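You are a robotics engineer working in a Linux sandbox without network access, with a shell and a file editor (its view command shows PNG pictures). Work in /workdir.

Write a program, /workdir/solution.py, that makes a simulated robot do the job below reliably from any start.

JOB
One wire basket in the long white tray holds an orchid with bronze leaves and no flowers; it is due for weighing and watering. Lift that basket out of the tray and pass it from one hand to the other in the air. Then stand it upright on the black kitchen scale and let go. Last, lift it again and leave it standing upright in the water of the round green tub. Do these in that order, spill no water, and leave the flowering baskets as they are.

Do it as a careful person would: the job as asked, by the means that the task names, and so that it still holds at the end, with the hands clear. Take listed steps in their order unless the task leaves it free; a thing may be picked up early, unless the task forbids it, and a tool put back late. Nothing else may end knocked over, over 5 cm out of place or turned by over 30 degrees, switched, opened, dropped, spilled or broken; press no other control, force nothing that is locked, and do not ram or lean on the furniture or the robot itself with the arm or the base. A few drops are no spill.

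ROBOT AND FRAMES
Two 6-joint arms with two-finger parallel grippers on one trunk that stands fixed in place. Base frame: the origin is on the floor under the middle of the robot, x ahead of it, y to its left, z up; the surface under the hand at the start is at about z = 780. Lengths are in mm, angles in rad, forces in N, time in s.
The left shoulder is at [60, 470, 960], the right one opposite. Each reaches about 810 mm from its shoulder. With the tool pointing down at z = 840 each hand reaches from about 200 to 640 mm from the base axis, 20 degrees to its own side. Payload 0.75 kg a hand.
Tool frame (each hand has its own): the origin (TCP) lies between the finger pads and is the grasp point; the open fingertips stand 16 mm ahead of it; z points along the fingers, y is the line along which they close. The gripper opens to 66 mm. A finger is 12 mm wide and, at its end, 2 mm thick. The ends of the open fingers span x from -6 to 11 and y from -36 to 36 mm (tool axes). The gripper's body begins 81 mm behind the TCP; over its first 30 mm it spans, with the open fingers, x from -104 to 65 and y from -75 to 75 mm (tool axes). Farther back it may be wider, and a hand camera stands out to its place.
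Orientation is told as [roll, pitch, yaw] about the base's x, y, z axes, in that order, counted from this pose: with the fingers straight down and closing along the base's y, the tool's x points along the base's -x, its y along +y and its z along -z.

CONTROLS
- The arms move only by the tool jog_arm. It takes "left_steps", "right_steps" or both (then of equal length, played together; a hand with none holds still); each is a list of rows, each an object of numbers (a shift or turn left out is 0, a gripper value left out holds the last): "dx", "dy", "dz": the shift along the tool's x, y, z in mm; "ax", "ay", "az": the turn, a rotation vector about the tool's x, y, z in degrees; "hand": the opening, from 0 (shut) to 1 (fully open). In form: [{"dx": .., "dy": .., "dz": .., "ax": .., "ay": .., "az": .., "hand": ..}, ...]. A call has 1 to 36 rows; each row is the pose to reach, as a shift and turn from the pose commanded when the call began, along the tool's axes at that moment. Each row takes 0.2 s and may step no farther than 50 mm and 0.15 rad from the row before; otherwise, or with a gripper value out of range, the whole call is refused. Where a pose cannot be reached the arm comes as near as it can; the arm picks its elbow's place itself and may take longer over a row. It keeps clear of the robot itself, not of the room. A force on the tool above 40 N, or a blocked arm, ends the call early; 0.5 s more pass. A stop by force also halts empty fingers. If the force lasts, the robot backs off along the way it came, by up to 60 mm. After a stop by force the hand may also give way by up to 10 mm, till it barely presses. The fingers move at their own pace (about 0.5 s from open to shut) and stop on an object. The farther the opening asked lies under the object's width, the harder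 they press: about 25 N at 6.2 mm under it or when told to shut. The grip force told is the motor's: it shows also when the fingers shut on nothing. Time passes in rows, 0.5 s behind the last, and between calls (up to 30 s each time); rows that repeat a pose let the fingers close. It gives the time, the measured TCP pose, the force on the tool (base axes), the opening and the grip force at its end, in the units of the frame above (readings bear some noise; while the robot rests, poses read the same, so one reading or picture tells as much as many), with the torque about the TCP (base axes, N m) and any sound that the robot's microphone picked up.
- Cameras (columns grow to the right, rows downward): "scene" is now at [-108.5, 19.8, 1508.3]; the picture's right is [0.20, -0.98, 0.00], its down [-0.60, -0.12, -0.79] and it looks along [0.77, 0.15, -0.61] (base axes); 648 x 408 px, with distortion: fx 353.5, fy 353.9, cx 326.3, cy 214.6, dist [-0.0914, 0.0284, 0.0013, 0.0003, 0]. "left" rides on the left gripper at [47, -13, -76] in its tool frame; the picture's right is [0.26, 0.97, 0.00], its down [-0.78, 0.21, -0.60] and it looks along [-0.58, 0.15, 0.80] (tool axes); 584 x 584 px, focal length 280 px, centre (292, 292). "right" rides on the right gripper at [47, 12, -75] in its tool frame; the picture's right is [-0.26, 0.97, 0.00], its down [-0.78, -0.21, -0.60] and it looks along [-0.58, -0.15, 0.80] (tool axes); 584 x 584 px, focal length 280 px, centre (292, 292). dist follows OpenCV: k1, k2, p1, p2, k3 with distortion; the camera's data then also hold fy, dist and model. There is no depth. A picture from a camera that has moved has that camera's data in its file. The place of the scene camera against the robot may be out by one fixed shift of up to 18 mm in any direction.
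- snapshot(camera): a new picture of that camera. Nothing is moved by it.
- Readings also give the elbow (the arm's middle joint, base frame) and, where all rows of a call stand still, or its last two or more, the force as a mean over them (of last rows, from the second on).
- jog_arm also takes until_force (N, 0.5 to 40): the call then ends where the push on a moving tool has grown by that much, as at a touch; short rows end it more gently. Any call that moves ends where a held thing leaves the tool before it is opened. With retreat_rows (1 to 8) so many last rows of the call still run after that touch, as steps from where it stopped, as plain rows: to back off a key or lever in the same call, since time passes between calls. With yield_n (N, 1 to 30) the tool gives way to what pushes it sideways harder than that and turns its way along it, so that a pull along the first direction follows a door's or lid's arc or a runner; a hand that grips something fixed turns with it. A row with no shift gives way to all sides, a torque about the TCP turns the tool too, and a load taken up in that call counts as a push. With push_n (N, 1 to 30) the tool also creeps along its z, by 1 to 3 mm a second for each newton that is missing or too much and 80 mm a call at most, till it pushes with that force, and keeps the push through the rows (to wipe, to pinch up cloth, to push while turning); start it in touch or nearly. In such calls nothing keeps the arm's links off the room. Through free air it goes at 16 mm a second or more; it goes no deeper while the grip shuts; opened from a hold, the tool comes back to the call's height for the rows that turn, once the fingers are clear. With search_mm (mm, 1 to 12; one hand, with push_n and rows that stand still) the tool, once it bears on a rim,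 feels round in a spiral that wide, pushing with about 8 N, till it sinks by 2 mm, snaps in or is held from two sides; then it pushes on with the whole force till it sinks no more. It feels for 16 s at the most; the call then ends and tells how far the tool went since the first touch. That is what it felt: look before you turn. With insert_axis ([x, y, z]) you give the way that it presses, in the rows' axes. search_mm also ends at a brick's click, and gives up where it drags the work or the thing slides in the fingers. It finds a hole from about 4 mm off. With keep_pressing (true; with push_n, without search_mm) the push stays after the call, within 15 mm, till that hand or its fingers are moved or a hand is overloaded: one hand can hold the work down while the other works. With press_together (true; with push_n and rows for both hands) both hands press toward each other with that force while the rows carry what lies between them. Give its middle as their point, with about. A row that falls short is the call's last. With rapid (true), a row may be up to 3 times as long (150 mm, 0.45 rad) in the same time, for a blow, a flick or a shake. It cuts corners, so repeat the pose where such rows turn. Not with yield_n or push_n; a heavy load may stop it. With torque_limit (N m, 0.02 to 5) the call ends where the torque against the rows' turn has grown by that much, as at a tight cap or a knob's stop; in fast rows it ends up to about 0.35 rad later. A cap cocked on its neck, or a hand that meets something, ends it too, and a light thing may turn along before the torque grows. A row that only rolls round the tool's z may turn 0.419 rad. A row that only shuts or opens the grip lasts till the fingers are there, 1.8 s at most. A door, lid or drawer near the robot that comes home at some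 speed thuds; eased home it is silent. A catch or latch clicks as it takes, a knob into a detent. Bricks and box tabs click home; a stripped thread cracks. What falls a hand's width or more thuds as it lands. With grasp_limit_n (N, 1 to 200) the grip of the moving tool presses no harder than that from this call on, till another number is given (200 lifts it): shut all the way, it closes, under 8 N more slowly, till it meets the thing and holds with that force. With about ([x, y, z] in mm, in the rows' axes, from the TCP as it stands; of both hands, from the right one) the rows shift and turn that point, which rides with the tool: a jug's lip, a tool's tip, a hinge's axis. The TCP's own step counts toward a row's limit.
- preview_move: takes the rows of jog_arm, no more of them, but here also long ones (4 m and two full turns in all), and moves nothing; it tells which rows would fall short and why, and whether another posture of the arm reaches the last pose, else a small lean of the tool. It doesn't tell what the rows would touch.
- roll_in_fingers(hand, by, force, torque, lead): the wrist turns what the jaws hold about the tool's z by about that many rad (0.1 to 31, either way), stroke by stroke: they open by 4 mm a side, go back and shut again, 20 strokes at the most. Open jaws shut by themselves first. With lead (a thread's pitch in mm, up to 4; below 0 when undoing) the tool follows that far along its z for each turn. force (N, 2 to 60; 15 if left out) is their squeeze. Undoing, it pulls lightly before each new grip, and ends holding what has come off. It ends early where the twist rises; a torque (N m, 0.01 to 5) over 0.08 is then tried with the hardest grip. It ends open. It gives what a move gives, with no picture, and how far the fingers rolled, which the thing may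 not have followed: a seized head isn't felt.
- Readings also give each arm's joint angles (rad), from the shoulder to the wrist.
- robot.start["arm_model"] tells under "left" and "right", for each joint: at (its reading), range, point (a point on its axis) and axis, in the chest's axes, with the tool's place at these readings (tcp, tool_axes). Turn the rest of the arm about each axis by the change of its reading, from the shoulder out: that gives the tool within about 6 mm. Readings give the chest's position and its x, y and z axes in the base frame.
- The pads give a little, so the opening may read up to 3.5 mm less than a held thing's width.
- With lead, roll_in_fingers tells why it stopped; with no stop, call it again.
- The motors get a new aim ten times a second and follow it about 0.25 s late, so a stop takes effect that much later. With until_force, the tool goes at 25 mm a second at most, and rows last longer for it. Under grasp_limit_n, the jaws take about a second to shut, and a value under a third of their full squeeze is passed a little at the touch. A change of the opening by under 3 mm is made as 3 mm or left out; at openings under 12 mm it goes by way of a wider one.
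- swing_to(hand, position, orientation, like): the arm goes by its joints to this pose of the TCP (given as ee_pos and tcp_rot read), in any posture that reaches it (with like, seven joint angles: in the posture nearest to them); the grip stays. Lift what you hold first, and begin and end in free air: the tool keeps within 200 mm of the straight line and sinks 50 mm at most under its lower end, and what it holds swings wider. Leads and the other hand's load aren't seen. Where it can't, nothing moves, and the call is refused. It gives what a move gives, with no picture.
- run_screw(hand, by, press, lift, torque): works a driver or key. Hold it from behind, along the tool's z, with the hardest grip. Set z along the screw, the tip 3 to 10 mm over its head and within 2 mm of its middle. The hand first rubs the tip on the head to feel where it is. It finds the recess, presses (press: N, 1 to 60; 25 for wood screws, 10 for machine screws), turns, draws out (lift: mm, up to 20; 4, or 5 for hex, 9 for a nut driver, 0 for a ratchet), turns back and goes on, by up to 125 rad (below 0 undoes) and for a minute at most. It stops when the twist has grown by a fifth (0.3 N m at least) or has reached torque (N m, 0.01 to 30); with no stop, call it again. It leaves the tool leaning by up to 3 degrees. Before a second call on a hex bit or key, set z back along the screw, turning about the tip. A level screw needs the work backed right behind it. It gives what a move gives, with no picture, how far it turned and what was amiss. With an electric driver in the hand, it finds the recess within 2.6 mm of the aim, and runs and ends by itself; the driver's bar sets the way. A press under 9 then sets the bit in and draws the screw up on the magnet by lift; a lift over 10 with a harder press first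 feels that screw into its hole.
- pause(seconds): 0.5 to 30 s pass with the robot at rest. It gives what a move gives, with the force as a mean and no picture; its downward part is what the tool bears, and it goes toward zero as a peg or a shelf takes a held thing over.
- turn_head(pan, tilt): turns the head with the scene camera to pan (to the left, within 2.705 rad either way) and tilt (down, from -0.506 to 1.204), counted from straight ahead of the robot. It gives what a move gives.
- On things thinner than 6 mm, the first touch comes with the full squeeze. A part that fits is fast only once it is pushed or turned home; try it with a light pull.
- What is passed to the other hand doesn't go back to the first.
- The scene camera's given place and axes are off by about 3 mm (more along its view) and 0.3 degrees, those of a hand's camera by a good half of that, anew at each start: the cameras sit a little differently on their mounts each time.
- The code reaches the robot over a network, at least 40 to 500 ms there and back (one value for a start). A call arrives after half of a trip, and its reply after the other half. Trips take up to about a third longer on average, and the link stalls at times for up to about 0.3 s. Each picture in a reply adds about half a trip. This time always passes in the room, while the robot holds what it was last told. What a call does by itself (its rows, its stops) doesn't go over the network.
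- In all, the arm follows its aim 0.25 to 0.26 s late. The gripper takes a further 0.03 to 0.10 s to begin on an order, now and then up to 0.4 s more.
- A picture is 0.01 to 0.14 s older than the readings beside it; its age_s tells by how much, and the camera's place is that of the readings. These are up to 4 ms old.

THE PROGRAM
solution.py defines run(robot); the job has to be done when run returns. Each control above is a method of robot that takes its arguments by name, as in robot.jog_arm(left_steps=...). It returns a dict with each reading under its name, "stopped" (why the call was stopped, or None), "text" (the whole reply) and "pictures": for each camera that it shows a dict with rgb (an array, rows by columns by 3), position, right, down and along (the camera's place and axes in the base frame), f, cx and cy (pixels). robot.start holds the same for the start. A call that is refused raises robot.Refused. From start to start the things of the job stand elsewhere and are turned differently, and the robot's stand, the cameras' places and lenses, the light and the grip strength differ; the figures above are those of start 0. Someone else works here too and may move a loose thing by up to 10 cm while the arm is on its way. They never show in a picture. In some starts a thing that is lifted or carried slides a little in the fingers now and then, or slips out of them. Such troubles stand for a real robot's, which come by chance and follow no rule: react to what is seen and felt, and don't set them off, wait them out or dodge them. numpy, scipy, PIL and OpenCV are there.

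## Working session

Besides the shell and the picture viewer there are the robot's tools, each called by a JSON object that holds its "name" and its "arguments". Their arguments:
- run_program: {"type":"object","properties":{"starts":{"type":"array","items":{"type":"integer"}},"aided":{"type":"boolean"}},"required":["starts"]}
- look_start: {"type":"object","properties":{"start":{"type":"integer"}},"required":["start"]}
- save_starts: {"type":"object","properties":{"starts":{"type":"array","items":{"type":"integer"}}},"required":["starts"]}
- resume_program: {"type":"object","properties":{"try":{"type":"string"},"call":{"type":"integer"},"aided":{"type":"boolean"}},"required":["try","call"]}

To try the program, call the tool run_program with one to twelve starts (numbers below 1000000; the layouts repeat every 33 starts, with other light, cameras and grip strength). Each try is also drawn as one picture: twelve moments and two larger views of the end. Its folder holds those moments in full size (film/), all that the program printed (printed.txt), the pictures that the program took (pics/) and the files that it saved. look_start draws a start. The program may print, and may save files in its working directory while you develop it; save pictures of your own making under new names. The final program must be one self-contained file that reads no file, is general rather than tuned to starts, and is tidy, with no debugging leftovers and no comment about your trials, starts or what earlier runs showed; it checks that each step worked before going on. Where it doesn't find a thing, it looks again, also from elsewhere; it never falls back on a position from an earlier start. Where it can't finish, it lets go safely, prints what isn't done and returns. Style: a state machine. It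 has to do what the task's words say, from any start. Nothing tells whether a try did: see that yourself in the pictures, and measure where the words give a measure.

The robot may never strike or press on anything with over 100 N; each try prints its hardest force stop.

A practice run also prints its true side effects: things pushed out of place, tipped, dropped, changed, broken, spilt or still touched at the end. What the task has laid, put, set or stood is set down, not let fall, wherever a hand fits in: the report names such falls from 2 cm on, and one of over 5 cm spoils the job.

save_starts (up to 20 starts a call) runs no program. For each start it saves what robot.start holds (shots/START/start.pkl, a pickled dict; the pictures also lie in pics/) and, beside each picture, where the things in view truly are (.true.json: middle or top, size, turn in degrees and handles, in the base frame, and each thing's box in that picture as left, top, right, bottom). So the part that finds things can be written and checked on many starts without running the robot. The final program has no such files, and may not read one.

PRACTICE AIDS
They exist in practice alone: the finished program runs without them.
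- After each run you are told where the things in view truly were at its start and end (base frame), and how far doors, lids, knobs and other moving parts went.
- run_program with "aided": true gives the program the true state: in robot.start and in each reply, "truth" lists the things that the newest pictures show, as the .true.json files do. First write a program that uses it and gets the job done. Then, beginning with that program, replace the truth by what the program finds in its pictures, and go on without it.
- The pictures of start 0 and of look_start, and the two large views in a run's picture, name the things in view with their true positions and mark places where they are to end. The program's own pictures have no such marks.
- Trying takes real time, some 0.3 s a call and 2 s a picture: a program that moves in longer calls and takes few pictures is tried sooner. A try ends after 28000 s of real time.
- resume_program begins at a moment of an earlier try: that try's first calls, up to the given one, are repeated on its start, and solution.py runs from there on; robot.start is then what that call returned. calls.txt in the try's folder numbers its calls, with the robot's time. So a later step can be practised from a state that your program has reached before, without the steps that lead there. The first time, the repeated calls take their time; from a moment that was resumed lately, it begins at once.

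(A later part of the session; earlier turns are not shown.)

{"name": "run_program", "arguments": {"starts": [42,35,44,45], "aided": true}}

```text
start 42: the program ran to its end; ended at 179 s after 80 calls; force stops 0; side effects: basket bronze tipped; orchid bronze was pushed out of place; basket bronze was dropped, not set down; picture: runs/020_start42/film.png
truly, at the start (base frame, mm): bronze wing basket middle [670.0, 284.0, 914.0], turned -76.0 degrees; kitchen scale pan top [378.0, 20.0, 798.0], turned -90.0 degrees; soak tub top [480.0, -200.0, 784.0], turned -90.0 degrees; kitchen scale tare button middle [274.0, -35.0, 799.0], slid to -0.0 (shut 0.0, open 2.0); kitchen scale middle [360.0, 20.0, 789.0], turned -90.0 degrees; soaking tub middle [480.0, -200.0, 831.0], turned -90.0 degrees; feed meter middle [530.0, 85.0, 788.0], turned -90.0 degrees; lava stone middle [668.0, 667.0, 829.0], turned -105.0 degrees; rose skirt label middle [710.0, 621.0, 930.0], turned to -0.0 degrees (shut -35.0, open 50.0); lava stone middle [670.0, 640.0, 829.0], turned 85.0 degrees; lava stone middle [666.0, 614.0, 827.0], turned -79.0 degrees
truly, at the end (base frame, mm): bronze wing basket middle [331.0, 419.0, 51.0], turned 161.0 degrees; kitchen scale pan top [378.0, 20.0, 798.0], turned -90.0 degrees; soak tub top [480.0, -200.0, 784.0], turned -90.0 degrees; feed meter middle [530.0, 85.0, 788.0], turned -90.0 degrees; kitchen scale middle [360.0, 20.0, 789.0], turned -90.0 degrees; long orchid leaf middle [747.0, -189.0, 1049.0], turned to -0.0 degrees (shut -60.0, open 70.0); long orchid leaf middle [802.0, -154.0, 998.0], turned to -0.0 degrees (shut -60.0, open 70.0); long orchid leaf middle [812.0, -142.0, 1033.0], turned to -0.0 degrees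 (shut -60.0, open 70.0); soaking tub middle [480.0, -200.0, 831.0], turned -90.0 degrees; long orchid leaf middle [783.0, -179.0, 1003.0], turned to 0.0 degrees (shut -60.0, open 70.0); kitchen scale tare button middle [274.0, -35.0, 799.0], slid to -0.0 (shut 0.0, open 2.0); long orchid leaf middle [779.0, -200.0, 1000.0], turned to 0.0 degrees (shut -60.0, open 70.0); long orchid leaf middle [803.0, -182.0, 967.0], turned to 0.0 degrees (shut -60.0, open 70.0); long orchid leaf middle [725.0, -246.0, 938.0], turned to 0.0 degrees (shut -60.0, open 70.0); long orchid leaf middle [689.0, -261.0, 938.0], turned to 0.0 degrees (shut -60.0, open 70.0); long orchid leaf middle [708.0, -280.0, 945.0], turned to 0.0 degrees (shut -60.0, open 70.0)
truly, parts that move: kitchen scale tare button slides from 0 (shut) to 2 (open) mm: -0 at the start, -0 to -0 on the way, -0 at the end; rose skirt label turns from -35 (shut) to 50 (open) degrees: -0 at the start, -0 to -0 on the way, -0 at the end; long orchid leaf turns from -60 (shut) to 70 (open) degrees: -0 at the start, -0 to -0 on the way, -0 at the end; long orchid leaf turns from -60 (shut) to 70 (open) degrees: 0 at the start, 0 to 0 on the way, 0 at the end; long orchid leaf turns from -60 (shut) to 70 (open) degrees: 0 at the start, 0 to 0 on the way, 0 at the end; long orchid leaf turns from -60 (shut) to 70 (open) degrees: -0 at the start, -0 to -0 on the way, -0 at the end; long orchid leaf turns from -60 (shut) to 70 (open) degrees: 0.1 at the start, 0.1 to 0.1 on the way, 0.1 at the end; long orchid leaf turns from -60 (shut) to 70 (open) degrees: 0 at the start, 0 to 0 on the way, 0 at the end
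FAULTS {'basket': (-60, -80), 'scale': (-70, 70), 'tub': (70, 70), 'weigh': 1}
weigh: the basket slipped out
grasp: the hanger is no longer where it was
grasp: the right hand cannot reach [622. 142. 970.]
grasp: the right hand cannot reach [709. 262. 971.]
approach: the right hand cannot reach [666. 218. 995.]
approach: the right hand cannot reach [664. 225. 995.]
approach: the right hand cannot reach [661. 233. 995.]
approach: the right hand cannot reach [659. 241. 995.]
Not done: stand it on the scale; stand it in the tub.

start 35: the program ran to its end; ended at 127 s after 59 calls; force stops 0; side effects: none; picture: runs/020_start35/film.png
truly, at the start (base frame, mm): bronze wing basket middle [786.0, 391.0, 914.0], turned 173.0 degrees; kitchen scale pan top [378.0, 70.0, 798.0], turned -90.0 degrees; soak tub top [480.0, -150.0, 784.0], turned -90.0 degrees; kitchen scale tare button middle [274.0, 15.0, 799.0], slid to -0.0 (shut 0.0, open 2.0); soaking tub middle [480.0, -150.0, 831.0], turned -90.0 degrees; kitchen scale middle [360.0, 70.0, 789.0], turned -90.0 degrees; long orchid leaf middle [657.0, -244.0, 927.0], turned to -0.0 degrees (shut -60.0, open 70.0); feed meter middle [530.0, 135.0, 788.0], turned -90.0 degrees
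truly, at the end (base frame, mm): bronze wing basket middle [786.0, 391.0, 914.0], turned 173.0 degrees; kitchen scale pan top [378.0, 70.0, 798.0], turned -90.0 degrees; soak tub top [480.0, -150.0, 784.0], turned -90.0 degrees; rose skirt label middle [710.0, 671.0, 930.0], turned to -0.0 degrees (shut -35.0, open 50.0); red velvet label middle [932.0, 591.0, 930.0], turned to -0.1 degrees (shut -35.0, open 50.0); rose skirt basket middle [698.0, 692.0, 914.0], turned -87.0 degrees; red velvet basket middle [905.0, 612.0, 914.0], turned -82.0 degrees; bronze wing label middle [775.0, 388.0, 928.0], turned to -0.0 degrees (shut -35.0, open 50.0); plant tray middle [786.0, 506.0, 808.0], turned -90.0 degrees; red velvet orchid middle [897.0, 620.0, 929.0], turned -82.0 degrees; rose skirt orchid middle [675.0, 701.0, 856.0], turned -87.0 degrees; bronze wing orchid middle [782.0, 391.0, 849.0], turned 173.0 degrees; long orchid leaf middle [657.0, -244.0, 927.0], turned to -0.0 degrees (shut -60.0, open 70.0); long orchid leaf middle [689.0, -211.0, 938.0], turned to 0.0 degrees (shut -60.0, open 70.0); long orchid leaf middle [708.0, -230.0, 945.0], turned to 0.0 degrees (shut -60.0, open 70.0); long orchid leaf middle [726.0, -239.0, 943.0], turned to 0.1 degrees (shut -60.0, open 70.0)
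truly, parts that move: kitchen scale tare button slides from 0 (shut) to 2 (open) mm: -0 at the start, -0 to -0 on the way, -0 at the end; long orchid leaf turns from -60 (shut) to 70 (open) degrees: -0 at the start, -0 to -0 on the way, -0 at the end; long orchid leaf turns from -60 (shut) to 70 (open) degrees: -0 at the start, -0 to -0 on the way, -0 at the end; long orchid leaf turns from -60 (shut) to 70 (open) degrees: 0 at the start, 0 to 0 on the way, 0 at the end; plant mister trigger turns from 0 (shut) to 20 (open) degrees: -0 at the start, -0 to -0 on the way, -0 at the end; long orchid leaf turns from -60 (shut) to 70 (open) degrees: 0 at the start, 0 to 0 on the way, 0 at the end; long orchid leaf turns from -60 (shut) to 70 (open) degrees: 0.1 at the start, 0.1 to 0.1 on the way, 0.1 at the end; long orchid leaf turns from -60 (shut) to 70 (open) degrees: 0 at the start, 0 to 0 on the way, 0 at the end
FAULTS {'basket': (0, 100), 'scale': (70, -70), 'tub': (-70, -70), 'hand_over': 1}
grasp: the left hand cannot reach [886. 614. 995.]
grasp: the left hand cannot reach [886. 614. 995.]
grasp: the left hand cannot reach [886. 614. 995.]
grasp: the left hand cannot reach [887. 614. 995.]
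grasp: the left hand cannot reach [887. 614. 996.]
grasp: the left hand cannot reach [887. 614. 995.]
grasp: the left hand cannot reach [887. 615. 996.]
grasp: the left hand cannot reach [886. 615. 995.]
Not done: lift the basket out of the tray; pass it to the other hand; stand it on the scale; stand it in the tub.

start 44: the program ran to its end; ended at 250 s after 149 calls; force stops 0; side effects: none; picture: runs/020_start44/film.png
truly, at the start (base frame, mm): bronze wing basket middle [727.0, 294.0, 914.0], turned -133.0 degrees; kitchen scale pan top [428.0, 20.0, 798.0], turned -90.0 degrees; soak tub top [530.0, -200.0, 784.0], turned -90.0 degrees; kitchen scale tare button middle [324.0, -35.0, 799.0], slid to -0.0 (shut 0.0, open 2.0); kitchen scale middle [410.0, 20.0, 789.0], turned -90.0 degrees; soaking tub middle [530.0, -200.0, 831.0], turned -90.0 degrees; feed meter key middle [580.0, 24.0, 797.0], slid to -0.0 (shut 0.0, open 2.0); feed meter middle [580.0, 86.0, 788.0], turned -90.0 degrees; long orchid leaf middle [707.0, -294.0, 927.0], turned to -0.0 degrees (shut -60.0, open 70.0); long orchid leaf middle [739.0, -261.0, 938.0], turned to 0.0 degrees (shut -60.0, open 70.0)
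truly, at the end (base frame, mm): bronze wing basket middle [547.0, -206.0, 913.0], turned -146.0 degrees; kitchen scale pan top [428.0, 20.0, 798.0], turned -90.0 degrees; soak tub top [530.0, -200.0, 784.0], turned -90.0 degrees; bronze wing label middle [539.0, -213.0, 927.0], turned to -2.1 degrees (shut -35.0, open 50.0); soaking tub middle [530.0, -200.0, 831.0], turned -90.0 degrees; long orchid leaf middle [707.0, -294.0, 927.0], turned to -0.0 degrees (shut -60.0, open 70.0); bronze wing orchid middle [544.0, -209.0, 848.0], turned -145.0 degrees; long orchid leaf middle [739.0, -261.0, 938.0], turned to 0.0 degrees (shut -60.0, open 70.0); long orchid leaf middle [758.0, -280.0, 945.0], turned to 0.0 degrees (shut -60.0, open 70.0); long orchid leaf middle [797.0, -189.0, 1049.0], turned to -0.0 degrees (shut -60.0, open 70.0); long orchid leaf middle [776.0, -289.0, 943.0], turned to 0.1 degrees (shut -60.0, open 70.0); long orchid leaf middle [775.0, -246.0, 938.0], turned to 0.0 degrees (shut -60.0, open 70.0); spiral notebook middle [430.0, -496.0, 787.0], turned -90.0 degrees; long orchid leaf middle [829.0, -200.0, 1000.0], turned to 0.0 degrees (shut -60.0, open 70.0); long orchid leaf middle [833.0, -179.0, 1003.0], turned to 0.0 degrees (shut -60.0, open 70.0); kitchen scale tare button middle [324.0, -35.0, 799.0], slid to -0.0 (shut 0.0, open 2.0)
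truly, parts that move: kitchen scale tare button slides from 0 (shut) to 2 (open) mm: -0 at the start, -0 to -0 on the way, -0 at the end; feed meter key slides from 0 (shut) to 2 (open) mm: -0 at the start, -0 to -0 on the way, -0 at the end; long orchid leaf turns from -60 (shut) to 70 (open) degrees: -0 at the start, -0 to -0 on the way, -0 at the end; long orchid leaf turns from -60 (shut) to 70 (open) degrees: 0 at the start, 0 to 0 on the way, 0 at the end; long orchid leaf turns from -60 (shut) to 70 (open) degrees: 0 at the start, 0 to 0 on the way, 0 at the end; long orchid leaf turns from -60 (shut) to 70 (open) degrees: -0 at the start, -0 to -0 on the way, -0 at the end; long orchid leaf turns from -60 (shut) to 70 (open) degrees: 0.1 at the start, 0.1 to 0.1 on the way, 0.1 at the end; long orchid leaf turns from -60 (shut) to 70 (open) degrees: 0 at the start, 0 to 0 on the way, 0 at the end
FAULTS {'basket': (70, 70), 'scale': (0, 100), 'tub': (0, 100), 'rise': 45}
lift: the basket did not come up
The basket has been passed, weighed and stands in the tub.

start 45: the program ran to its end; ended at 255 s after 144 calls; force stops 0; side effects: none; picture: runs/020_start45/film.png
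truly, at the start (base frame, mm): bronze wing basket middle [775.0, 264.0, 914.0], turned -119.0 degrees; kitchen scale pan top [478.0, 20.0, 798.0], turned -90.0 degrees; soak tub top [580.0, -200.0, 784.0], turned -90.0 degrees; kitchen scale tare button middle [374.0, -35.0, 799.0], slid to -0.0 (shut 0.0, open 2.0); kitchen scale middle [460.0, 20.0, 789.0], turned -90.0 degrees; soaking tub middle [580.0, -200.0, 831.0], turned -90.0 degrees; feed meter middle [630.0, 86.0, 788.0], turned -90.0 degrees
truly, at the end (base frame, mm): bronze wing basket middle [588.0, -209.0, 913.0], turned -73.0 degrees; kitchen scale pan top [478.0, 20.0, 798.0], turned -90.0 degrees; bronze wing label middle [563.0, -217.0, 931.0], turned to -24.8 degrees (shut -35.0, open 50.0); bronze wing orchid middle [588.0, -203.0, 855.0], turned -72.0 degrees; soaking tub middle [582.0, -199.0, 831.0], turned -90.0 degrees; long orchid leaf middle [757.0, -294.0, 927.0], turned to -0.0 degrees (shut -60.0, open 70.0); long orchid leaf middle [789.0, -261.0, 938.0], turned to 0.0 degrees (shut -60.0, open 70.0); long orchid leaf middle [808.0, -280.0, 945.0], turned to 0.0 degrees (shut -60.0, open 70.0); long orchid leaf middle [847.0, -189.0, 1049.0], turned to -0.0 degrees (shut -60.0, open 70.0); kitchen scale tare button middle [374.0, -35.0, 799.0], slid to -0.0 (shut 0.0, open 2.0); long orchid leaf middle [826.0, -289.0, 943.0], turned to 0.1 degrees (shut -60.0, open 70.0); long orchid leaf middle [825.0, -246.0, 938.0], turned to 0.0 degrees (shut -60.0, open 70.0); spiral notebook middle [480.0, -496.0, 787.0], turned -90.0 degrees; plant mister trigger middle [665.0, -596.0, 960.0], turned to -0.0 degrees (shut 0.0, open 20.0); kitchen scale middle [460.0, 20.0, 789.0], turned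 -90.0 degrees; long orchid leaf middle [879.0, -200.0, 1000.0], turned to 0.0 degrees (shut -60.0, open 70.0)
truly, parts that move: kitchen scale tare button slides from 0 (shut) to 2 (open) mm: -0 at the start, -0 to -0 on the way, -0 at the end; long orchid leaf turns from -60 (shut) to 70 (open) degrees: -0 at the start, -0 to -0 on the way, -0 at the end; long orchid leaf turns from -60 (shut) to 70 (open) degrees: 0 at the start, 0 to 0 on the way, 0 at the end; long orchid leaf turns from -60 (shut) to 70 (open) degrees: 0 at the start, 0 to 0 on the way, 0 at the end; long orchid leaf turns from -60 (shut) to 70 (open) degrees: 0.1 at the start, 0.1 to 0.1 on the way, 0.1 at the end; long orchid leaf turns from -60 (shut) to 70 (open) degrees: -0 at the start, -0 to -0 on the way, -0 at the end; long orchid leaf turns from -60 (shut) to 70 (open) degrees: 0 at the start, 0 to 0 on the way, 0 at the end; bronze wing label turns from -35 (shut) to 50 (open) degrees: -0 at the start, -26.7 to 0.1 on the way, -24.8 at the end
FAULTS {'basket': (-100, 0), 'scale': (-70, -70), 'tub': (-100, 0), 'soak': 2}
soak: the basket slipped out
The basket has been passed, weighed and stands in the tub.
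```

```bash
cd /workdir; head -22 runs/020_start35/dev.txt | cut -c1-150; echo; sed -n '/== hand_over/,$p' runs/020_start42/dev.txt | cut -c1-150 | head -40; echo; sed -n '/== soak/,$p' runs/020_start45/dev.txt | cut -c1-170 | head -30; grep -h "empty\|pinch" runs/020*/dev.txt
```

```text
== prepare t=0 call 0 gaps 66.0 66.0 N 0.1 0.1
  empty 26.0 
 [0] found scale [385.5  72.5 798. ] 0.76 err [7.5 2.5]  TRUE [ 778.  395. 1007.] yaw 218 tilt 0 foot 784
 [1] found tub [ 490. -150.  784.] 0.77 0.90 err [10.  0.]  TRUE [ 778.  395. 1007.] yaw 218 tilt 0 foot 784
== locate t=8 call 6 gaps 66.0 66.0 N 0.0 0.0
 [2] found basket [785. 400. 784.] 0.00 err [-1.  9.] 
== approach t=12 call 8 gaps 66.0 66.0 N 0.0 0.0
 [3] L NO 0.47 0 [ 859.6  596.4 1009.5] d122 tool [ 33.   93.8 231.2] yaw -17 up [-0.5 -8.2] head 2 gap 66.0  TRUE [ 778.  395. 1007.] yaw 218 tilt 0 
 [4] L ok 0.75 4 [ 906.4  626.3 1004.8] d175 tool [ 45.1  82.2 305.7] yaw -34 up [ 3.3 -0.9] head 17 gap 66.0  TRUE [ 778.  395. 1007.] yaw 218 tilt 0
== grasp t=24 call 13 gaps 66.0 66.0 N 0.2 0.1
 [5] L ok 0.78 5 [ 915.8  620.  1006.7] d11 tool [-0.7 -7.8 95.1] yaw -34 up [5.7 1.8] head 11 gap 66.0  TRUE [ 778.  395. 1007.] yaw 218 tilt 0 foot 
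  TROUBLE the left hand cannot reach [886. 614. 995.] 
== recover t=30 call 15 gaps 66.0 66.0 N 0.1 0.1
== approach t=36 call 17 gaps 66.0 66.0 N 0.0 0.1
 [6] L ok 0.74 4 [ 914.1  622.7 1006.7] d7 tool [ 14.8  -5.8 150.6] yaw -35 up [2.1 0.6] head 10 gap 66.0  TRUE [ 778.  395. 1007.] yaw 218 tilt 0 foo
== grasp t=38 call 19 gaps 66.0 66.0 N 0.1 0.1
 [7] L ok 0.76 4 [ 916.6  619.7 1006.9] d4 tool [ 4.1 -0.6 89.5] yaw -34 up [5.1 1.5] head 10 gap 66.0  TRUE [ 778.  395. 1007.] yaw 218 tilt 0 foot 7
  TROUBLE the left hand cannot reach [886. 614. 995.] 
== recover t=43 call 21 gaps 66.0 66.0 N 0.0 0.0
== approach t=50 call 23 gaps 66.0 66.0 N 0.1 0.1
 [8] L ok 0.76 3 [ 912.8  622.5 1006.4] d8 tool [ 13.2  -3.2 149. ] yaw -36 up [2.1 0.5] head 10 gap 66.0  TRUE [ 778.  395. 1007.] yaw 218 tilt 0 foo
== grasp t=51 call 25 gaps 66.0 66.0 N 0.1 0.0

== hand_over t=89 call 42 gaps 19.9 2.3 N 9.2 33.0
 [13] R ok 0.48 12 [ 308.6   74.1 1071.3] d2 tool [31.4  2.5  3.9] yaw -90 up [2.1 0.4] head 80 gap 2.1  TRUE [ 314.   81. 1074.] yaw -89 tilt 0 foot 
  pinch [31.6  0.   3.9] now [31.4  2.5  3.9] gap 2.1 rose 1 
== withdraw t=92 call 45 gaps 30.0 2.1 N 0.2 32.9
== weigh t=103 call 48 gaps 65.9 2.1 N 0.2 33.1
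 [14] found rim [320.   87.3 855.9] 0.14 err [-4.   1.3]  TRUE [ 315.   81. 1081.] yaw -89 tilt 1 foot 858
  FAKE SLIP 
 [15] R ok 0.32 4 [ 304.2   78.2 1087.1] d8 tool [33.6 -7.3  3.9] yaw -115 up [-1.4 -0.4] head 80 gap 0.0  TRUE [314. 329.  29.] yaw 206 tilt 101 foot
 [16] found scale [375.5  25.  798. ] 0.72 err [-2.5  5. ]  TRUE [314. 329.  29.] yaw 206 tilt 101 foot -46
 [17] R ok 0.28 3 [ 341.3   36.7 1089.5] d1 tool [32.9 -0.6  3.9] yaw -70 up [-2.6  3.7] head 78 gap 0.0  TRUE [314. 329.  29.] yaw 206 tilt 101 foot 
 [18] R NO 0.34 5 [ 372.3    7.7 1068.6] d15 tool [44.4 -7.3  3.9] yaw -114 up [ 3.1 -2.7] head 77 gap 0.0  TRUE [314. 329.  29.] yaw 206 tilt 101 foo
  TROUBLE the basket slipped out 
== recover t=126 call 59 gaps 65.9 0.0 N 0.1 25.7
 [19] R NO 0.32 5 [ 377.6    6.9 1070.2] d17 tool [ 42.6 -12.6   3.9] yaw -81 up [ 2.4 -4.3] head 77 gap 0.0  TRUE [314. 329.  29.] yaw 206 tilt 101 f
== approach t=135 call 62 gaps 65.9 65.7 N 0.1 0.1
 [20] R ok 0.58 2 [561.8 128.7 983. ] d222 tool [ 90.5 -94.3 330. ] yaw 49 up [ 2.8 -4. ] head 57 gap 65.7  TRUE [314. 329.  29.] yaw 206 tilt 101 foo
== grasp t=139 call 64 gaps 65.9 65.7 N 0.1 0.1
 [21] R NO 0.33 1 [580.2 183.5 990.3] d58 tool [ -1.4  18.5 144.3] yaw 58 up [-2.8 -1. ] head 56 gap 65.7  TRUE [314. 329.  29.] yaw 206 tilt 101 foot
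  TROUBLE the hanger is no longer where it was 
== recover t=146 call 66 gaps 65.9 65.7 N 0.1 0.2
== approach t=153 call 68 gaps 65.9 65.7 N 0.0 0.1
 [22] R NO 0.53 1 [640.7 204.3 975.3] d118 tool [ 60.6 -19.  262. ] yaw -78 up [ 5.2 -0.4] head 50 gap 65.7  TRUE [314. 329.  29.] yaw 206 tilt 101 fo
 [23] R ok 0.60 0 [680.  205.4 981.5] d149 tool [ 69.  -85.9 268.2] yaw 50 up [ 3. -3.] head 65 gap 65.7  TRUE [314. 329.  29.] yaw 206 tilt 101 foot 
== grasp t=160 call 72 gaps 65.9 65.7 N 0.1 0.2
  TROUBLE the right hand cannot reach [622. 142. 970.] 
== recover t=160 call 72 gaps 65.9 65.7 N 0.1 0.2
== approach t=164 call 73 gaps 65.9 65.7 N 0.0 0.0
 [24] R ok 0.60 1 [766.1 326.1 982.5] d153 tool [ 58.6   7.9 300. ] yaw -40 up [ 6.5 -5.5] head 48 gap 65.7  TRUE [314. 329.  29.] yaw 206 tilt 101 fo
== grasp t=167 call 75 gaps 65.9 65.7 N 0.1 0.0
  TROUBLE the right hand cannot reach [709. 262. 971.] 
== recover t=167 call 75 gaps 65.9 65.7 N 0.1 0.0
== approach t=172 call 76 gaps 65.9 65.7 N 0.1 0.1
  TROUBLE the right hand cannot reach [666. 218. 995.] 
== recover t=172 call 76 gaps 65.9 65.7 N 0.1 0.1
== approach t=174 call 77 gaps 65.9 65.7 N 0.1 0.1
  TROUBLE the right hand cannot reach [664. 225. 995.] 
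== recover t=174 call 77 gaps 65.9 65.7 N 0.1 0.1
== approach t=175 call 78 gaps 65.9 65.7 N 0.0 0.1
  TROUBLE the right hand cannot reach [661. 233. 995.] 
== recover t=175 call 78 gaps 65.9 65.7 N 0.0 0.1

== soak t=168 call 87 gaps 65.5 19.5 N 0.0 3.2
  FAKE SLIP 
 [23] R NO 0.19 1 [ 439.3 -148.2 1170.7] d26 tool [-27.7  20.2 -12.7] yaw -77 up [-2.3  0.4] head 40 gap 19.2  TRUE [ 438. -192. 1105.] yaw -95 tilt 6 foot 877
  TROUBLE the basket slipped out 
== recover t=175 call 91 gaps 65.5 19.2 N 0.0 0.9
 [24] R NO 0.20 2 [ 454.9 -162.7 1157.8] d1 tool [-14.3  -0.6 -12.7] yaw -109 up [-11.6  -6.5] head 40 gap 19.2  TRUE [ 438. -192. 1105.] yaw -95 tilt 6 foot 877
== approach t=182 call 94 gaps 65.5 65.8 N 0.1 0.1
 [25] R ok 0.86 7 [ 424.5 -226.3 1002. ] d77 tool [  7.  -28.9  31.4] yaw -25 up [-1.4  0.6] head 38 gap 65.8  TRUE [ 436. -236. 1003.] yaw -27 tilt 0 foot 780
== grasp t=185 call 96 gaps 65.5 65.8 N 0.1 0.1
 [26] R ok 0.86 6 [ 423.5 -225.2 1003.3] d2 tool [-2.4  1.1 85.5] yaw -25 up [-1.4  0.9] head 20 gap 65.8  TRUE [ 436. -236. 1003.] yaw -27 tilt 0 foot 780
 [27] R ok 0.87 41 [ 424.4 -226.7 1001.8] d2 tool [-2.1 -2.1 32.3] yaw -25 up [-1.6  1. ] head 20 gap 65.8  TRUE [ 436. -236. 1003.] yaw -27 tilt 0 foot 780
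 [28] R ok 0.66 27 [ 425.  -227.6 1000. ] d2 tool [-13.6  -1.4 -10.9] yaw -26 up [-1.5  0.6] head 20 gap 65.8  TRUE [ 436. -236. 1003.] yaw -27 tilt 0 foot 780
== lift t=200 call 103 gaps 65.5 20.8 N 0.1 10.2
== soak t=205 call 105 gaps 65.5 19.8 N 0.1 7.6
 [29] found tub [ 587.5 -197.5  784. ] 0.56 0.55   TRUE [ 483. -214. 1141.] yaw -27 tilt 1 foot 917
 [30] found tub [ 587.5 -197.5  784. ] 0.66 0.83   TRUE [ 585. -212. 1140.] yaw -27 tilt 1 foot 916
  touched True at -1.0 shift [-22.5   0.   -9.2]  7 5 6 5 7 5 6 6 7 5 7 6 6 6 5 4 6 6 6 6 2 0
 [31] R ok 0.82 39 [ 574.4 -204.7 1007.2] d3 tool [12.7  0.8 92.3] yaw -25 up [-1.2  1.2] head 19 gap 66.0  TRUE [ 587. -217. 1007.] yaw -28 tilt 0 foot 784
== finish t=248 call 140 gaps 65.5 66.0 N 0.0 0.1
 [32] found tub [ 587.5 -197.5  784. ] 0.70 0.54   TRUE [ 587. -217. 1007.] yaw -28 tilt 0 foot 784
 [33] found rim [ 585.  -205.7  784. ] 0.11 err [-3.   3.3]  TRUE [ 587. -217. 1007.] yaw -28 tilt 0 foot 784
  off the middle [-2.5 -8.2  0. ] 
  empty 26.0 
  empty 25.3 
  pinch [31.6  0.   3.9] now [31.4  2.5  3.9] gap 2.1 rose 1 
  empty 25.5 
  pinch [33.6  0.   2.5] now [34.1  2.2  2.5] gap 1.8 rose 6 
  empty 19.4 
  pinch [33.   0.   4.1] now [33.9  1.8  4.1] gap 2.1 rose 2 
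```

```bash
cd /workdir; ls; wc -l wire.py arm.py table.py main.py build.py xf.py; cat build.py; cat xf.py; cat faults.txt
```

```text
__pycache__
arm.py
ba.pkl
ba.py
ba2.pkl
ba2.py
bak1
brief.py
build.py
cage.py
cage2.py
cage3.py
cage4.py
devlog.py
e1.py
e2.py
e3.py
edit.py
exp.py
exp2.py
exp3.py
faults.txt
fdata.pkl
fdata.py
ffit.py
fin.py
fk.py
fmodel.py
hang.py
kin.py
main.py
meet.py
mkx.py
moved.py
mv.py
pics
refit.py
rimdata.pkl
rimdata.py
rimview.py
runs
shots
show.py
solution.py
start0
stops.py
table.py
tq.py
ttest.py
ttest2.py
tview.py
v
wire.py
wire_old.py
xf.py
xp0.py
xp1.py
  217 wire.py
  256 arm.py
  137 table.py
  430 main.py
   12 build.py
   34 xf.py
 1086 total
import sys,re
final='final' in sys.argv
parts=[]
for f in ('wire','arm','table','main'):
    s=open(f+'.py').read()
    s=re.sub(r'^from (wire|arm|table) import \*\n+','',s)
    if final: s=''.join(l for l in s.splitlines(True) if not l.rstrip().endswith('#dev'))
    parts.append(s.strip('\n'))
s='\n\n\n'.join(parts)+'\n'
if not final:
    s="import sys;sys.path.insert(0,'/workdir')\nimport devlog as dev,importlib;importlib.reload(dev)\n"+s.replace('    Job(robot).run()','    try: Job(robot).run()\n    finally: dev.save()')
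compile(s,'solution.py','exec');open('solution.py','w').write(s);print(len(s.splitlines()),'lines')
import fcntl
def _faults():
    with open('/workdir/faults.txt','r+') as f:
        fcntl.flock(f,fcntl.LOCK_EX);L=f.read().splitlines();f.seek(0);f.truncate();f.write('\n'.join(L[1:]))
    return eval(L[0]) if L else {}
_F={}
_init=Job.__init__
def init(self,robot):
    _F.clear();_F.update(_faults());print('FAULTS',_F);_init(self,robot)
Job.__init__=init
_search=Job.search
def search(self,name,find,gaze):
    f=_search(self,name,find,gaze)
    return f+np.r_[_F.pop(name),0] if name in _F else f
Job.search=search
def _drop(job,arm,gap):
    dev.note(job,'FAKE SLIP');job.bot.call('jog_arm',**{arm.side+'_steps':[{'hand':.9 if gap else .15}]*3+[{'hand':gap/66}]*3})
_move=Arm.move
_J=[]
_run=Job.run
def jrun(self): _J[:]=[self];_run(self)
Job.run=jrun
def move(self,p,R,**k):
    job=_J[0];s=dev.G['state']
    _move(self,p,R,**k)
    if s in _F and self is (job.right if s=='hand_over' else job.hand) and self.gap()<40:
        _F[s]-=1
        if _F[s]==0: del _F[s];_drop(job,self,0 if self.pinching() else NECK_GAP)
Arm.move=move
_rise=Arm.rise
def rise(self,h):
    if 'rise' in _F: _rise(self,_F.pop('rise'));_drop(_J[0],self,NECK_GAP);h=40
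    _rise(self,h)
Arm.rise=rise
```

```bash
cd /workdir; cat main.py
```

```text
from table import *

# The neck hold: the fingers close loosely on the wires under the collar, so that the loops cannot pass.
# The foot then hangs a little toward the hand.
NECK, NECK_DIP, NECK_GAP, NECK_SWAY = np.array([-14.0, 0.0, -12.0]), np.radians(-10), 18.5, 10.0
LOOSE_GAP = 30.0
# The ring hold: the fingers pinch the top ring this far above the collar.
RING_HEIGHT, RING_DIP = 32.0, np.radians(15)
# The right hand takes the ring from no smaller heading, so that its wrist stays bent.
TAKING_HEADING = np.radians(80)
OPEN, REACH, ANY_TURN = 66.0, 860.0, 1.5
TABLE_GAZE, TRAY_GAZE = (-0.1, 0.85), (0.45, 0.62)
STEPS = ('lift the basket out of the tray', 'pass it to the other hand', 'stand it on the scale', 'stand it in the tub')
LIFTED, PASSED, WEIGHED, SOAKING = 1, 2, 3, 4


class Link:
    """Calls the robot and keeps its newest readings."""

    def __init__(self, robot):
        self.robot, self.now = robot, dict(robot.start)

    def call(self, control, **arguments):
        try:
            self.now.update(getattr(self.robot, control)(**arguments))
        except self.robot.Refused as refusal:
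            raise Trouble(f'{control} was refused: {refusal}')
        dev.called(self, control, arguments) #dev

    def picture(self, camera):
        self.call('snapshot', camera=camera)
        return self.now['pictures'][camera]


class Job:
    """The state machine: each state does one step, checks it and returns the next state."""

    def __init__(self, robot):
        self.bot = Link(robot)
        self.left, self.right = Arm(self.bot, 'left'), Arm(self.bot, 'right')
        self.hand = self.left
        self.done = 0
        self.way_out = []         # the poses that the left hand has yet to pass once it has handed over
        self.gaze = self.pan = self.tub = None
        self.shift = np.zeros(3)  # from places in the scene picture to places as the right hand reads them
        self.knot = None          # the hanger as last seen, in the base frame
        self.hold = None          # the hanger in the axes of the hand that holds it
        self.ring_height = RING_HEIGHT

    def run(self):
        state, visits = self.prepare, Counter()
        while state:
            visits[state] += 1
            if visits[state] > (25 if state == self.recover else 8):
                state = self.give_up
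            dev.state(self, state) #dev
            try:
                state = state()
            except Trouble as trouble:
                print(f'{state.__name__}: {trouble}')
                dev.note(self, f'TROUBLE {trouble}') #dev
                state = self.recover

    # ---- Seeing

    def search(self, name, find, gaze):
        """Looks with the scene camera, and to the sides if need be, until find has found the thing."""
        for pan, tilt in np.add(gaze, [(0, 0), (0.2, -0.08), (-0.2, 0.08), (0.5, -0.15), (-0.5, -0.15)]).tolist():
            if self.gaze != (pan, tilt):
                self.bot.call('turn_head', pan=pan, tilt=tilt)
                self.gaze = pan, tilt
            view = TableView(self.bot.picture('scene'))
            found = find(view)
            dev.found(self, name, found, view) #dev
            if found is not None:
                return found
        raise Trouble(f'the {name} is not to be seen')

    def region(self, last):
        """Where a thing is sought: as far round its last place as it may be moved, else wherever the hands reach."""
        if last is None:
            return around(self.left.shoulder, REACH + 150) & around(self.right.shoulder, REACH)
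        return around(last, 170)

    def find_pan(self):
        self.pan = self.search('scale', lambda view: view.pan(self.region(self.pan)), TABLE_GAZE)
        return self.pan

    def find_tub(self):
        self.tub = self.search('tub', lambda view: view.tub(self.region(self.tub)), TABLE_GAZE)
        return self.tub

    def standing_basket(self, view):
        """The foot of the flowerless basket: at first the clearest one, later the nearest to its last place."""
        feet = [foot for foot in view.baskets() if view.flowerless(foot) and self.hand.radius(foot) < REACH]
        if self.done:
            places = view.pan(self.region(self.pan)), view.tub(self.region(self.tub))
            feet += [view.basket(place, np.arange(0, 2 * np.pi, 0.2)) for place in places if place is not None]
        feet = [foot for foot in feet if foot is not None]
        if self.knot:
            feet.sort(key=lambda foot: np.linalg.norm(foot - self.foot()))
        return feet[0] if feet else None

    def track(self, arm, reach, twist=0.2, lean=0.1):
        """Finds the hanger anew with a hand's camera. A faint fit counts only near where it was expected.
        Which way the ring stands is voted on by all views until it is sure."""
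        old, gripped = self.knot, arm.gap() < OPEN / 1.5
        view = WireView(self.bot.picture(arm.side), arm.pose(), arm.gap())
        voting = old.lead < 10 and not gripped
        sight = view.find(old.place, old.axes, reach, ANY_TURN if voting else twist, lean)
        lead = old.lead + voting * sight.lead
        if voting and abs(sight.axes[:, 0] @ old.axes[:, 0]) < 0.7:
            lead = abs(old.lead - sight.lead)
            if old.lead > sight.lead:
                sight = view.find(sight.place, old.axes, 8, 0.3, lean)
        if gripped:  # little of the hanger shows then, so its distance is better taken from the grip
            ray, ahead = sight.place - view.place, arm.pose()[1][:, 2]
            sight = sight._replace(place=view.place + ray * ((old.place - view.place) @ ahead) / (ray @ ahead))
        moved = np.linalg.norm(sight.place - old.place)
        seen = sight.share > 0.55 or sight.share > np.interp(moved, [6, 30], [0.27, 0.5]) and moved < reach
        dev.seen(self, arm, sight, seen, (old.place, old.axes, reach, ANY_TURN if voting else twist, lean)) #dev
        if seen:
            self.knot = sight._replace(lead=lead)
        return seen

    def expect(self, foot):
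        """Assumes an upright basket of unknown turn on this foot."""
        self.knot = Sight(foot - FOOT[2] * UP, np.eye(3), 0.0, 0.0)

    def yaw(self):
        return bearing(self.knot.axes[:, 0])

    def foot(self):
        return self.knot.place + turn(self.yaw() * UP) @ FOOT

    def calibrate(self, z):
        """Learns from the basket, with its foot at height z, how the scene camera's places lie to the hand's."""
        view, spread = TableView(self.bot.picture('scene')), np.linspace(-1, 1, 5)
        twists, leans = (0.3 * spread, 0.1 * spread) if self.hold else (0.2 * spread, [0])
        foot = view.basket(np.r_[(self.foot() - self.shift)[:2], z], self.yaw() + twists, leans)
        dev.found(self, 'rim', foot, view) #dev
        if foot is not None:
            self.shift = np.clip(self.foot() - foot, -50, 50)

    def in_axes(self, arm):
        """The hanger's place and axes as seen from a hand."""
        p, R = arm.pose()
        return R.T @ (self.knot.place - p), R.T @ self.knot.axes

    def place_in(self, arm, hold):
        p, R = arm.pose()
        self.knot = self.knot._replace(place=p + R @ hold[0], axes=R @ hold[1])

    def follow_hand(self):
        """Moves the expected hanger along with the hand that holds it."""
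        self.place_in(self.hand, self.hold)

    def holds(self, arm, hold):
        """Whether a hand still has the hanger: its fingers feel it, or else its camera sees it in its place."""
        self.place_in(arm, hold)
        if arm.feels():
            return True
        slack = 12 if arm.pinching() else 25
        return self.track(arm, slack, 0.4, 0.15) and np.linalg.norm(self.in_axes(arm)[0] - hold[0]) < slack

    def holding(self):
        return self.holds(self.hand, self.hold)

    # ---- Moving

    def carry(self, p, R):
        """Carries the basket along a straight line in growing hops, and feels for it after each."""
        for hop in range(60, 600, 60):
            p0, R0 = self.hand.pose()
            share = min(1.0, hop / max(np.linalg.norm(p - p0), 1))
            self.hand.move(p0 + share * (p - p0), turn(share * rotvec(R @ R0.T)) @ R0, step=20)
            if not self.holding():
                raise Trouble('the basket slipped out')
            if share == 1:
                return

    def hover(self, place, find):
        """Brings the held basket over a thing's last place and looks whether that is still there."""
        for _ in range(4):
            self.follow_hand()
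            (p, R), foot = self.hand.pose(), self.foot()
            goal = np.r_[(place + self.shift + NECK_SWAY * R[:, 2] * (not self.hand.pinching()))[:2], foot[2]]
            radial = bearing(goal - self.hand.shoulder)
            swing = turn((radial + np.clip(bearing(R[:, 2]) - radial, -0.35, 0.35) - bearing(R[:, 2])) * UP)
            self.carry(goal + swing @ (p - foot), swing @ R)
            self.hand.move(goal + swing @ (p - foot), swing @ R, within=4)
            last = place
            try:
                place = find()
            except Trouble:
                self.hand.back_off(130)
                place = find()
                continue
            if np.linalg.norm(place - last) < 10:
                return
        raise Trouble('the place for the basket keeps changing')

    def set_down(self, z):
        """Lowers the held basket onto a surface at height z, lets go and checks that it stands upright."""
        self.follow_hand()
        touched = self.hand.lower(self.foot()[2] - z + 50)
        self.follow_hand()
        dev.note(self, f'touched {touched} at {self.foot()[2] - z:.1f} shift {self.shift}') #dev
        if not touched or self.foot()[2] > z + 35:
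            raise Trouble('the basket met something too early' if touched else 'the basket did not touch down')
        self.let_go()
        self.knot = self.knot._replace(axes=turn(self.yaw() * UP))
        if not self.track(self.hand, 50, 0.5) or self.knot.axes[2, 2] < np.cos(0.18) or abs(self.foot()[2] - z) > 35:
            raise Trouble('the basket does not stand upright')

    def let_go(self):
        self.hand.grip(1)
        self.hold = None
        self.hand.back_off(110)

    # ---- States

    def prepare(self):
        """Takes the right hand out of the view and finds the scale and the tub."""
        self.right.ready(np.radians(25))
        self.right.feel_nothing()
        dev.note(self, f'empty {self.right.empty_squeeze}') #dev
        self.find_pan()
        self.find_tub()
        return self.locate

    def locate(self):
        """Finds the basket with the scene camera."""
        in_tray = self.knot is None or self.foot()[1] > self.pan[1] + 120
        self.expect(self.search('basket', self.standing_basket, TRAY_GAZE if in_tray else TABLE_GAZE))
        return self.approach

    def approach(self):
        """Brings the hand's camera in front of the hanger and finds it there."""
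        heading = bearing(self.knot.place - self.hand.shoulder)
        if self.hand.pose()[1][2, 2] < -0.5:
            self.hand.ready(heading)
        back = np.clip(self.hand.radius(self.knot.place) - 420, 120, 170)
        for aside in (0, 0.25):
            R = level(heading + aside, NECK_DIP)
            self.hand.move(self.knot.place - R @ NECK - back * level(heading + aside)[:, 2], R)
            if self.track(self.hand, 70) and self.knot.share > 0.55:
                return self.grasp
        return self.locate

    def grasp(self):
        """Moves the fingers round the neck, looking on the way, and closes them on two of its flat sides."""
        radial = bearing(self.knot.place - self.hand.shoulder)
        limit = np.interp(self.hand.radius(self.knot.place), [760, 790], [0.35, 0])
        heading = radial + np.clip(wrap(self.yaw() + np.pi / 4 - radial, np.pi / 2), -limit, limit)
        R = level(heading, NECK_DIP)
        for back in (100, 45, 0, 0, 0):
            self.hand.move(self.knot.place - R @ NECK - back * level(heading)[:, 2], R, within=None if back else 2)
            if not self.track(self.hand, 35):
                raise Trouble('the hanger is no longer where it was')
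            p, axes = self.hand.pose()
            miss = np.linalg.norm(axes.T @ (self.knot.place - p) - NECK)
            if miss < 4:
                break
        if miss > 9:
            raise Trouble('the fingers do not get round the neck')
        self.hand.grip(NECK_GAP / OPEN)
        self.hold = self.in_axes(self.hand)
        if self.hand.gap() > NECK_GAP + 12 or not self.holding():
            self.let_go()
            raise Trouble('the fingers missed the neck')
        return self.lift

    def lift(self):
        """Raises the basket clear of the tray's or the tub's rim."""
        self.follow_hand()
        by_the_tub = self.done == WEIGHED or np.linalg.norm((self.foot() - self.tub)[:2]) < 170
        rise = (RIM_Z + 35 if by_the_tub else FLOOR_Z + 95) - self.foot()[2]
        self.hand.rise(max(rise, 0))
        if not self.holding():
            raise Trouble('the basket did not come up')
        self.done = max(self.done, LIFTED)
        return {LIFTED: self.fold, PASSED: self.weigh, WEIGHED: self.soak}[self.done]

    def fold(self):
        """Brings the load in from far out: first round the wrist, clear of the tub, then by folding the arm."""
        for _ in range(12):
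            (p, R), elbow = self.left.pose(), self.left.joints()[ELBOW]
            wrist = p - HAND_LENGTH * R[:, 2] - self.left.shoulder
            clear = np.arcsin((self.tub[1] + HAND_LENGTH + 195 - self.left.shoulder[1]) / np.linalg.norm(wrist[:2]))
            waist = max(clear - bearing(wrist), 0)
            yaw = bearing(wrist) + waist - 1.5 - bearing(R[:, 2])
            if elbow > (BENT if yaw < -0.3 else 1.02):
                return self.present
            if yaw < -0.3:
                self.left.flex(waist=waist * self.left.axes[WAIST][2], yaw=yaw)
            else:
                self.left.draw_in()
            if not self.holding():
                raise Trouble('the basket slipped out')
        raise Trouble('the arm does not fold')

    def present(self):
        """Holds the basket in the air over the scale, with its top ring turned edge-on to the right hand."""
        self.follow_hand()
        if self.track(self.left, 15, 0.5, 0.15):
            self.hold = self.in_axes(self.left)
        R = level(max(self.spread() / 2 - 0.08, TAKING_HEADING) - self.spread(), NECK_DIP)
        meeting = self.pan + np.clip([400, 0, PAN_Z] - self.pan, [-70, -15, 0], [0, 15, 0])
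        p = meeting + (55 - FOOT[2]) * UP - R @ self.hold[0]
        self.carry(np.r_[p[:2], np.clip(self.left.pose()[0][2], p[2], p[2] + 30)], R)
        self.carry(p, R)
        return self.take

    def spread(self):
        """The angle from the left hand's heading to the right hand's at which the ring can be pinched."""
        ring = wrap(self.yaw() + RING_TURN - bearing(self.left.pose()[1][:, 2]), np.pi)
        return np.pi + np.clip(ring, np.radians(-47), np.radians(25))

    def take(self):
        """Pinches the top ring with the right hand."""
        heading = bearing(self.left.pose()[1][:, 2]) + self.spread()
        R, ahead = level(heading, RING_DIP), level(heading)[:, 2]
        self.follow_hand()
        for back, reach in ((140, 80), (75, 25), (35, 15), (0, 10), (0, 10)):
            p = self.knot.place + self.ring_height * self.knot.axes[:, 2] + (4 - back) * ahead
            self.right.move(p, R, within=None if back else 2)
            if not self.track(self.right, reach, 0.3, 0.15) and back > 35:
                raise Trouble('the right hand does not see the hanger')
        self.right.grip(0)
        if self.right.gap() > 5:
            self.ring_height += 3
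            raise Trouble('the right hand caught the loops')
        return self.hand_over

    def hand_over(self):
        """Tries the pinch over the loosened left fingers, which would catch the loops, then takes them away."""
        p, R = self.right.pose()
        yaw = self.yaw() + wrap(bearing(R[:, 2]) - self.yaw() - RING_TURN, np.pi)
        pinch = self.in_axes(self.right)[0] * [1, 0, 1], R.T @ turn(yaw * UP)
        if not self.holds(self.right, pinch):
            raise Trouble('the right hand missed the ring')
        self.left.grip(LOOSE_GAP / OPEN)
        self.right.move(p + 12 * UP, R)
        self.place_in(self.right, pinch); self.track(self.right, 35, 0.4, 0.15); dev.note(self, f'pinch {pinch[0]} now {self.in_axes(self.right)[0]} gap {self.right.gap()} rose {self.right.pose()[0][2] - p[2]:.0f}') #dev
        if not self.holds(self.right, pinch):
            raise Trouble('the right hand does not hold the ring')
        self.hand, self.hold, self.done = self.right, pinch, PASSED
        self.way_out = [self.left.behind(110), (self.left.shoulder + [340, -110, 160], level(np.radians(-40)))]
        return self.withdraw

    def withdraw(self):
        """Takes the left hand out of the way."""
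        self.left.grip(1)
        while self.way_out:
            self.left.move(*self.way_out[0], step=25)
            del self.way_out[0]
        return self.weigh

    def weigh(self):
        """Stands the basket on the scale and leaves it alone for a moment."""
        if not self.holding():
            raise Trouble('the basket slipped out')
        self.calibrate(self.foot()[2])
        self.hover(self.pan, self.find_pan)
        self.set_down(PAN_Z)
        self.bot.call('pause', seconds=2)
        self.find_pan()
        self.calibrate(PAN_Z)
        if np.abs(self.foot() - self.shift - self.pan)[:2].max() > 38:
            raise Trouble('the basket is not on the middle of the scale')
        self.done = WEIGHED
        return self.grasp

    def soak(self):
        """Stands the basket in the tub."""
        self.hover(self.tub, self.find_tub)
        self.set_down(FLOOR_Z)
        return self.finish

    def finish(self):
        """Takes the hand clear and checks that the basket is in the tub."""
        self.right.back_off(30)
        p, R = self.right.pose()
        self.right.move(p + 130 * UP, level(bearing(R[:, 2])))
        self.find_tub()
        self.calibrate(FLOOR_Z)
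        dev.note(self, f'off the middle {self.foot() - self.shift - self.tub}') #dev
        if np.linalg.norm((self.foot() - self.shift - self.tub)[:2]) > 55:
            raise Trouble('the basket is not in the tub')
        self.done = SOAKING
        print('The basket has been passed, weighed and stands in the tub.')

    def recover(self):
        """Goes on with the basket if it is still held; else draws back and looks for it below."""
        if self.tub is None:
            return self.prepare
        if self.knot is None:
            return self.locate
        if self.hand is self.left and np.linalg.norm(self.right.pose()[0] - self.left.pose()[0]) < 120:
            self.left.grip(NECK_GAP / OPEN)
            self.right.grip(1)
            self.right.back_off(130)
        if self.way_out:
            return self.withdraw
        if self.hold:
            if self.holding():
                return self.lift
            self.follow_hand()
        self.hand.grip(1)
        self.hold = None
        self.hand.back_off(max(0, 150 - np.linalg.norm((self.knot.place - self.hand.pose()[0])[:2])))
        on_scale = np.abs(self.foot() - self.pan)[:2].max() < 90
        self.expect(np.r_[self.foot()[:2], PAN_Z if on_scale else FLOOR_Z])
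        return self.approach

    def give_up(self):
        """Sets a held basket down, frees the hands and tells what is left."""
        try:
            if self.hold:
                self.follow_hand()
                self.hand.lower(self.foot()[2] - TABLE_Z + 20)
                self.let_go()
        except Trouble as trouble:
            print(f'letting go: {trouble}')
        print('Not done: ' + '; '.join(STEPS[self.done:]) + '.')


def run(robot):
    Job(robot).run()
```

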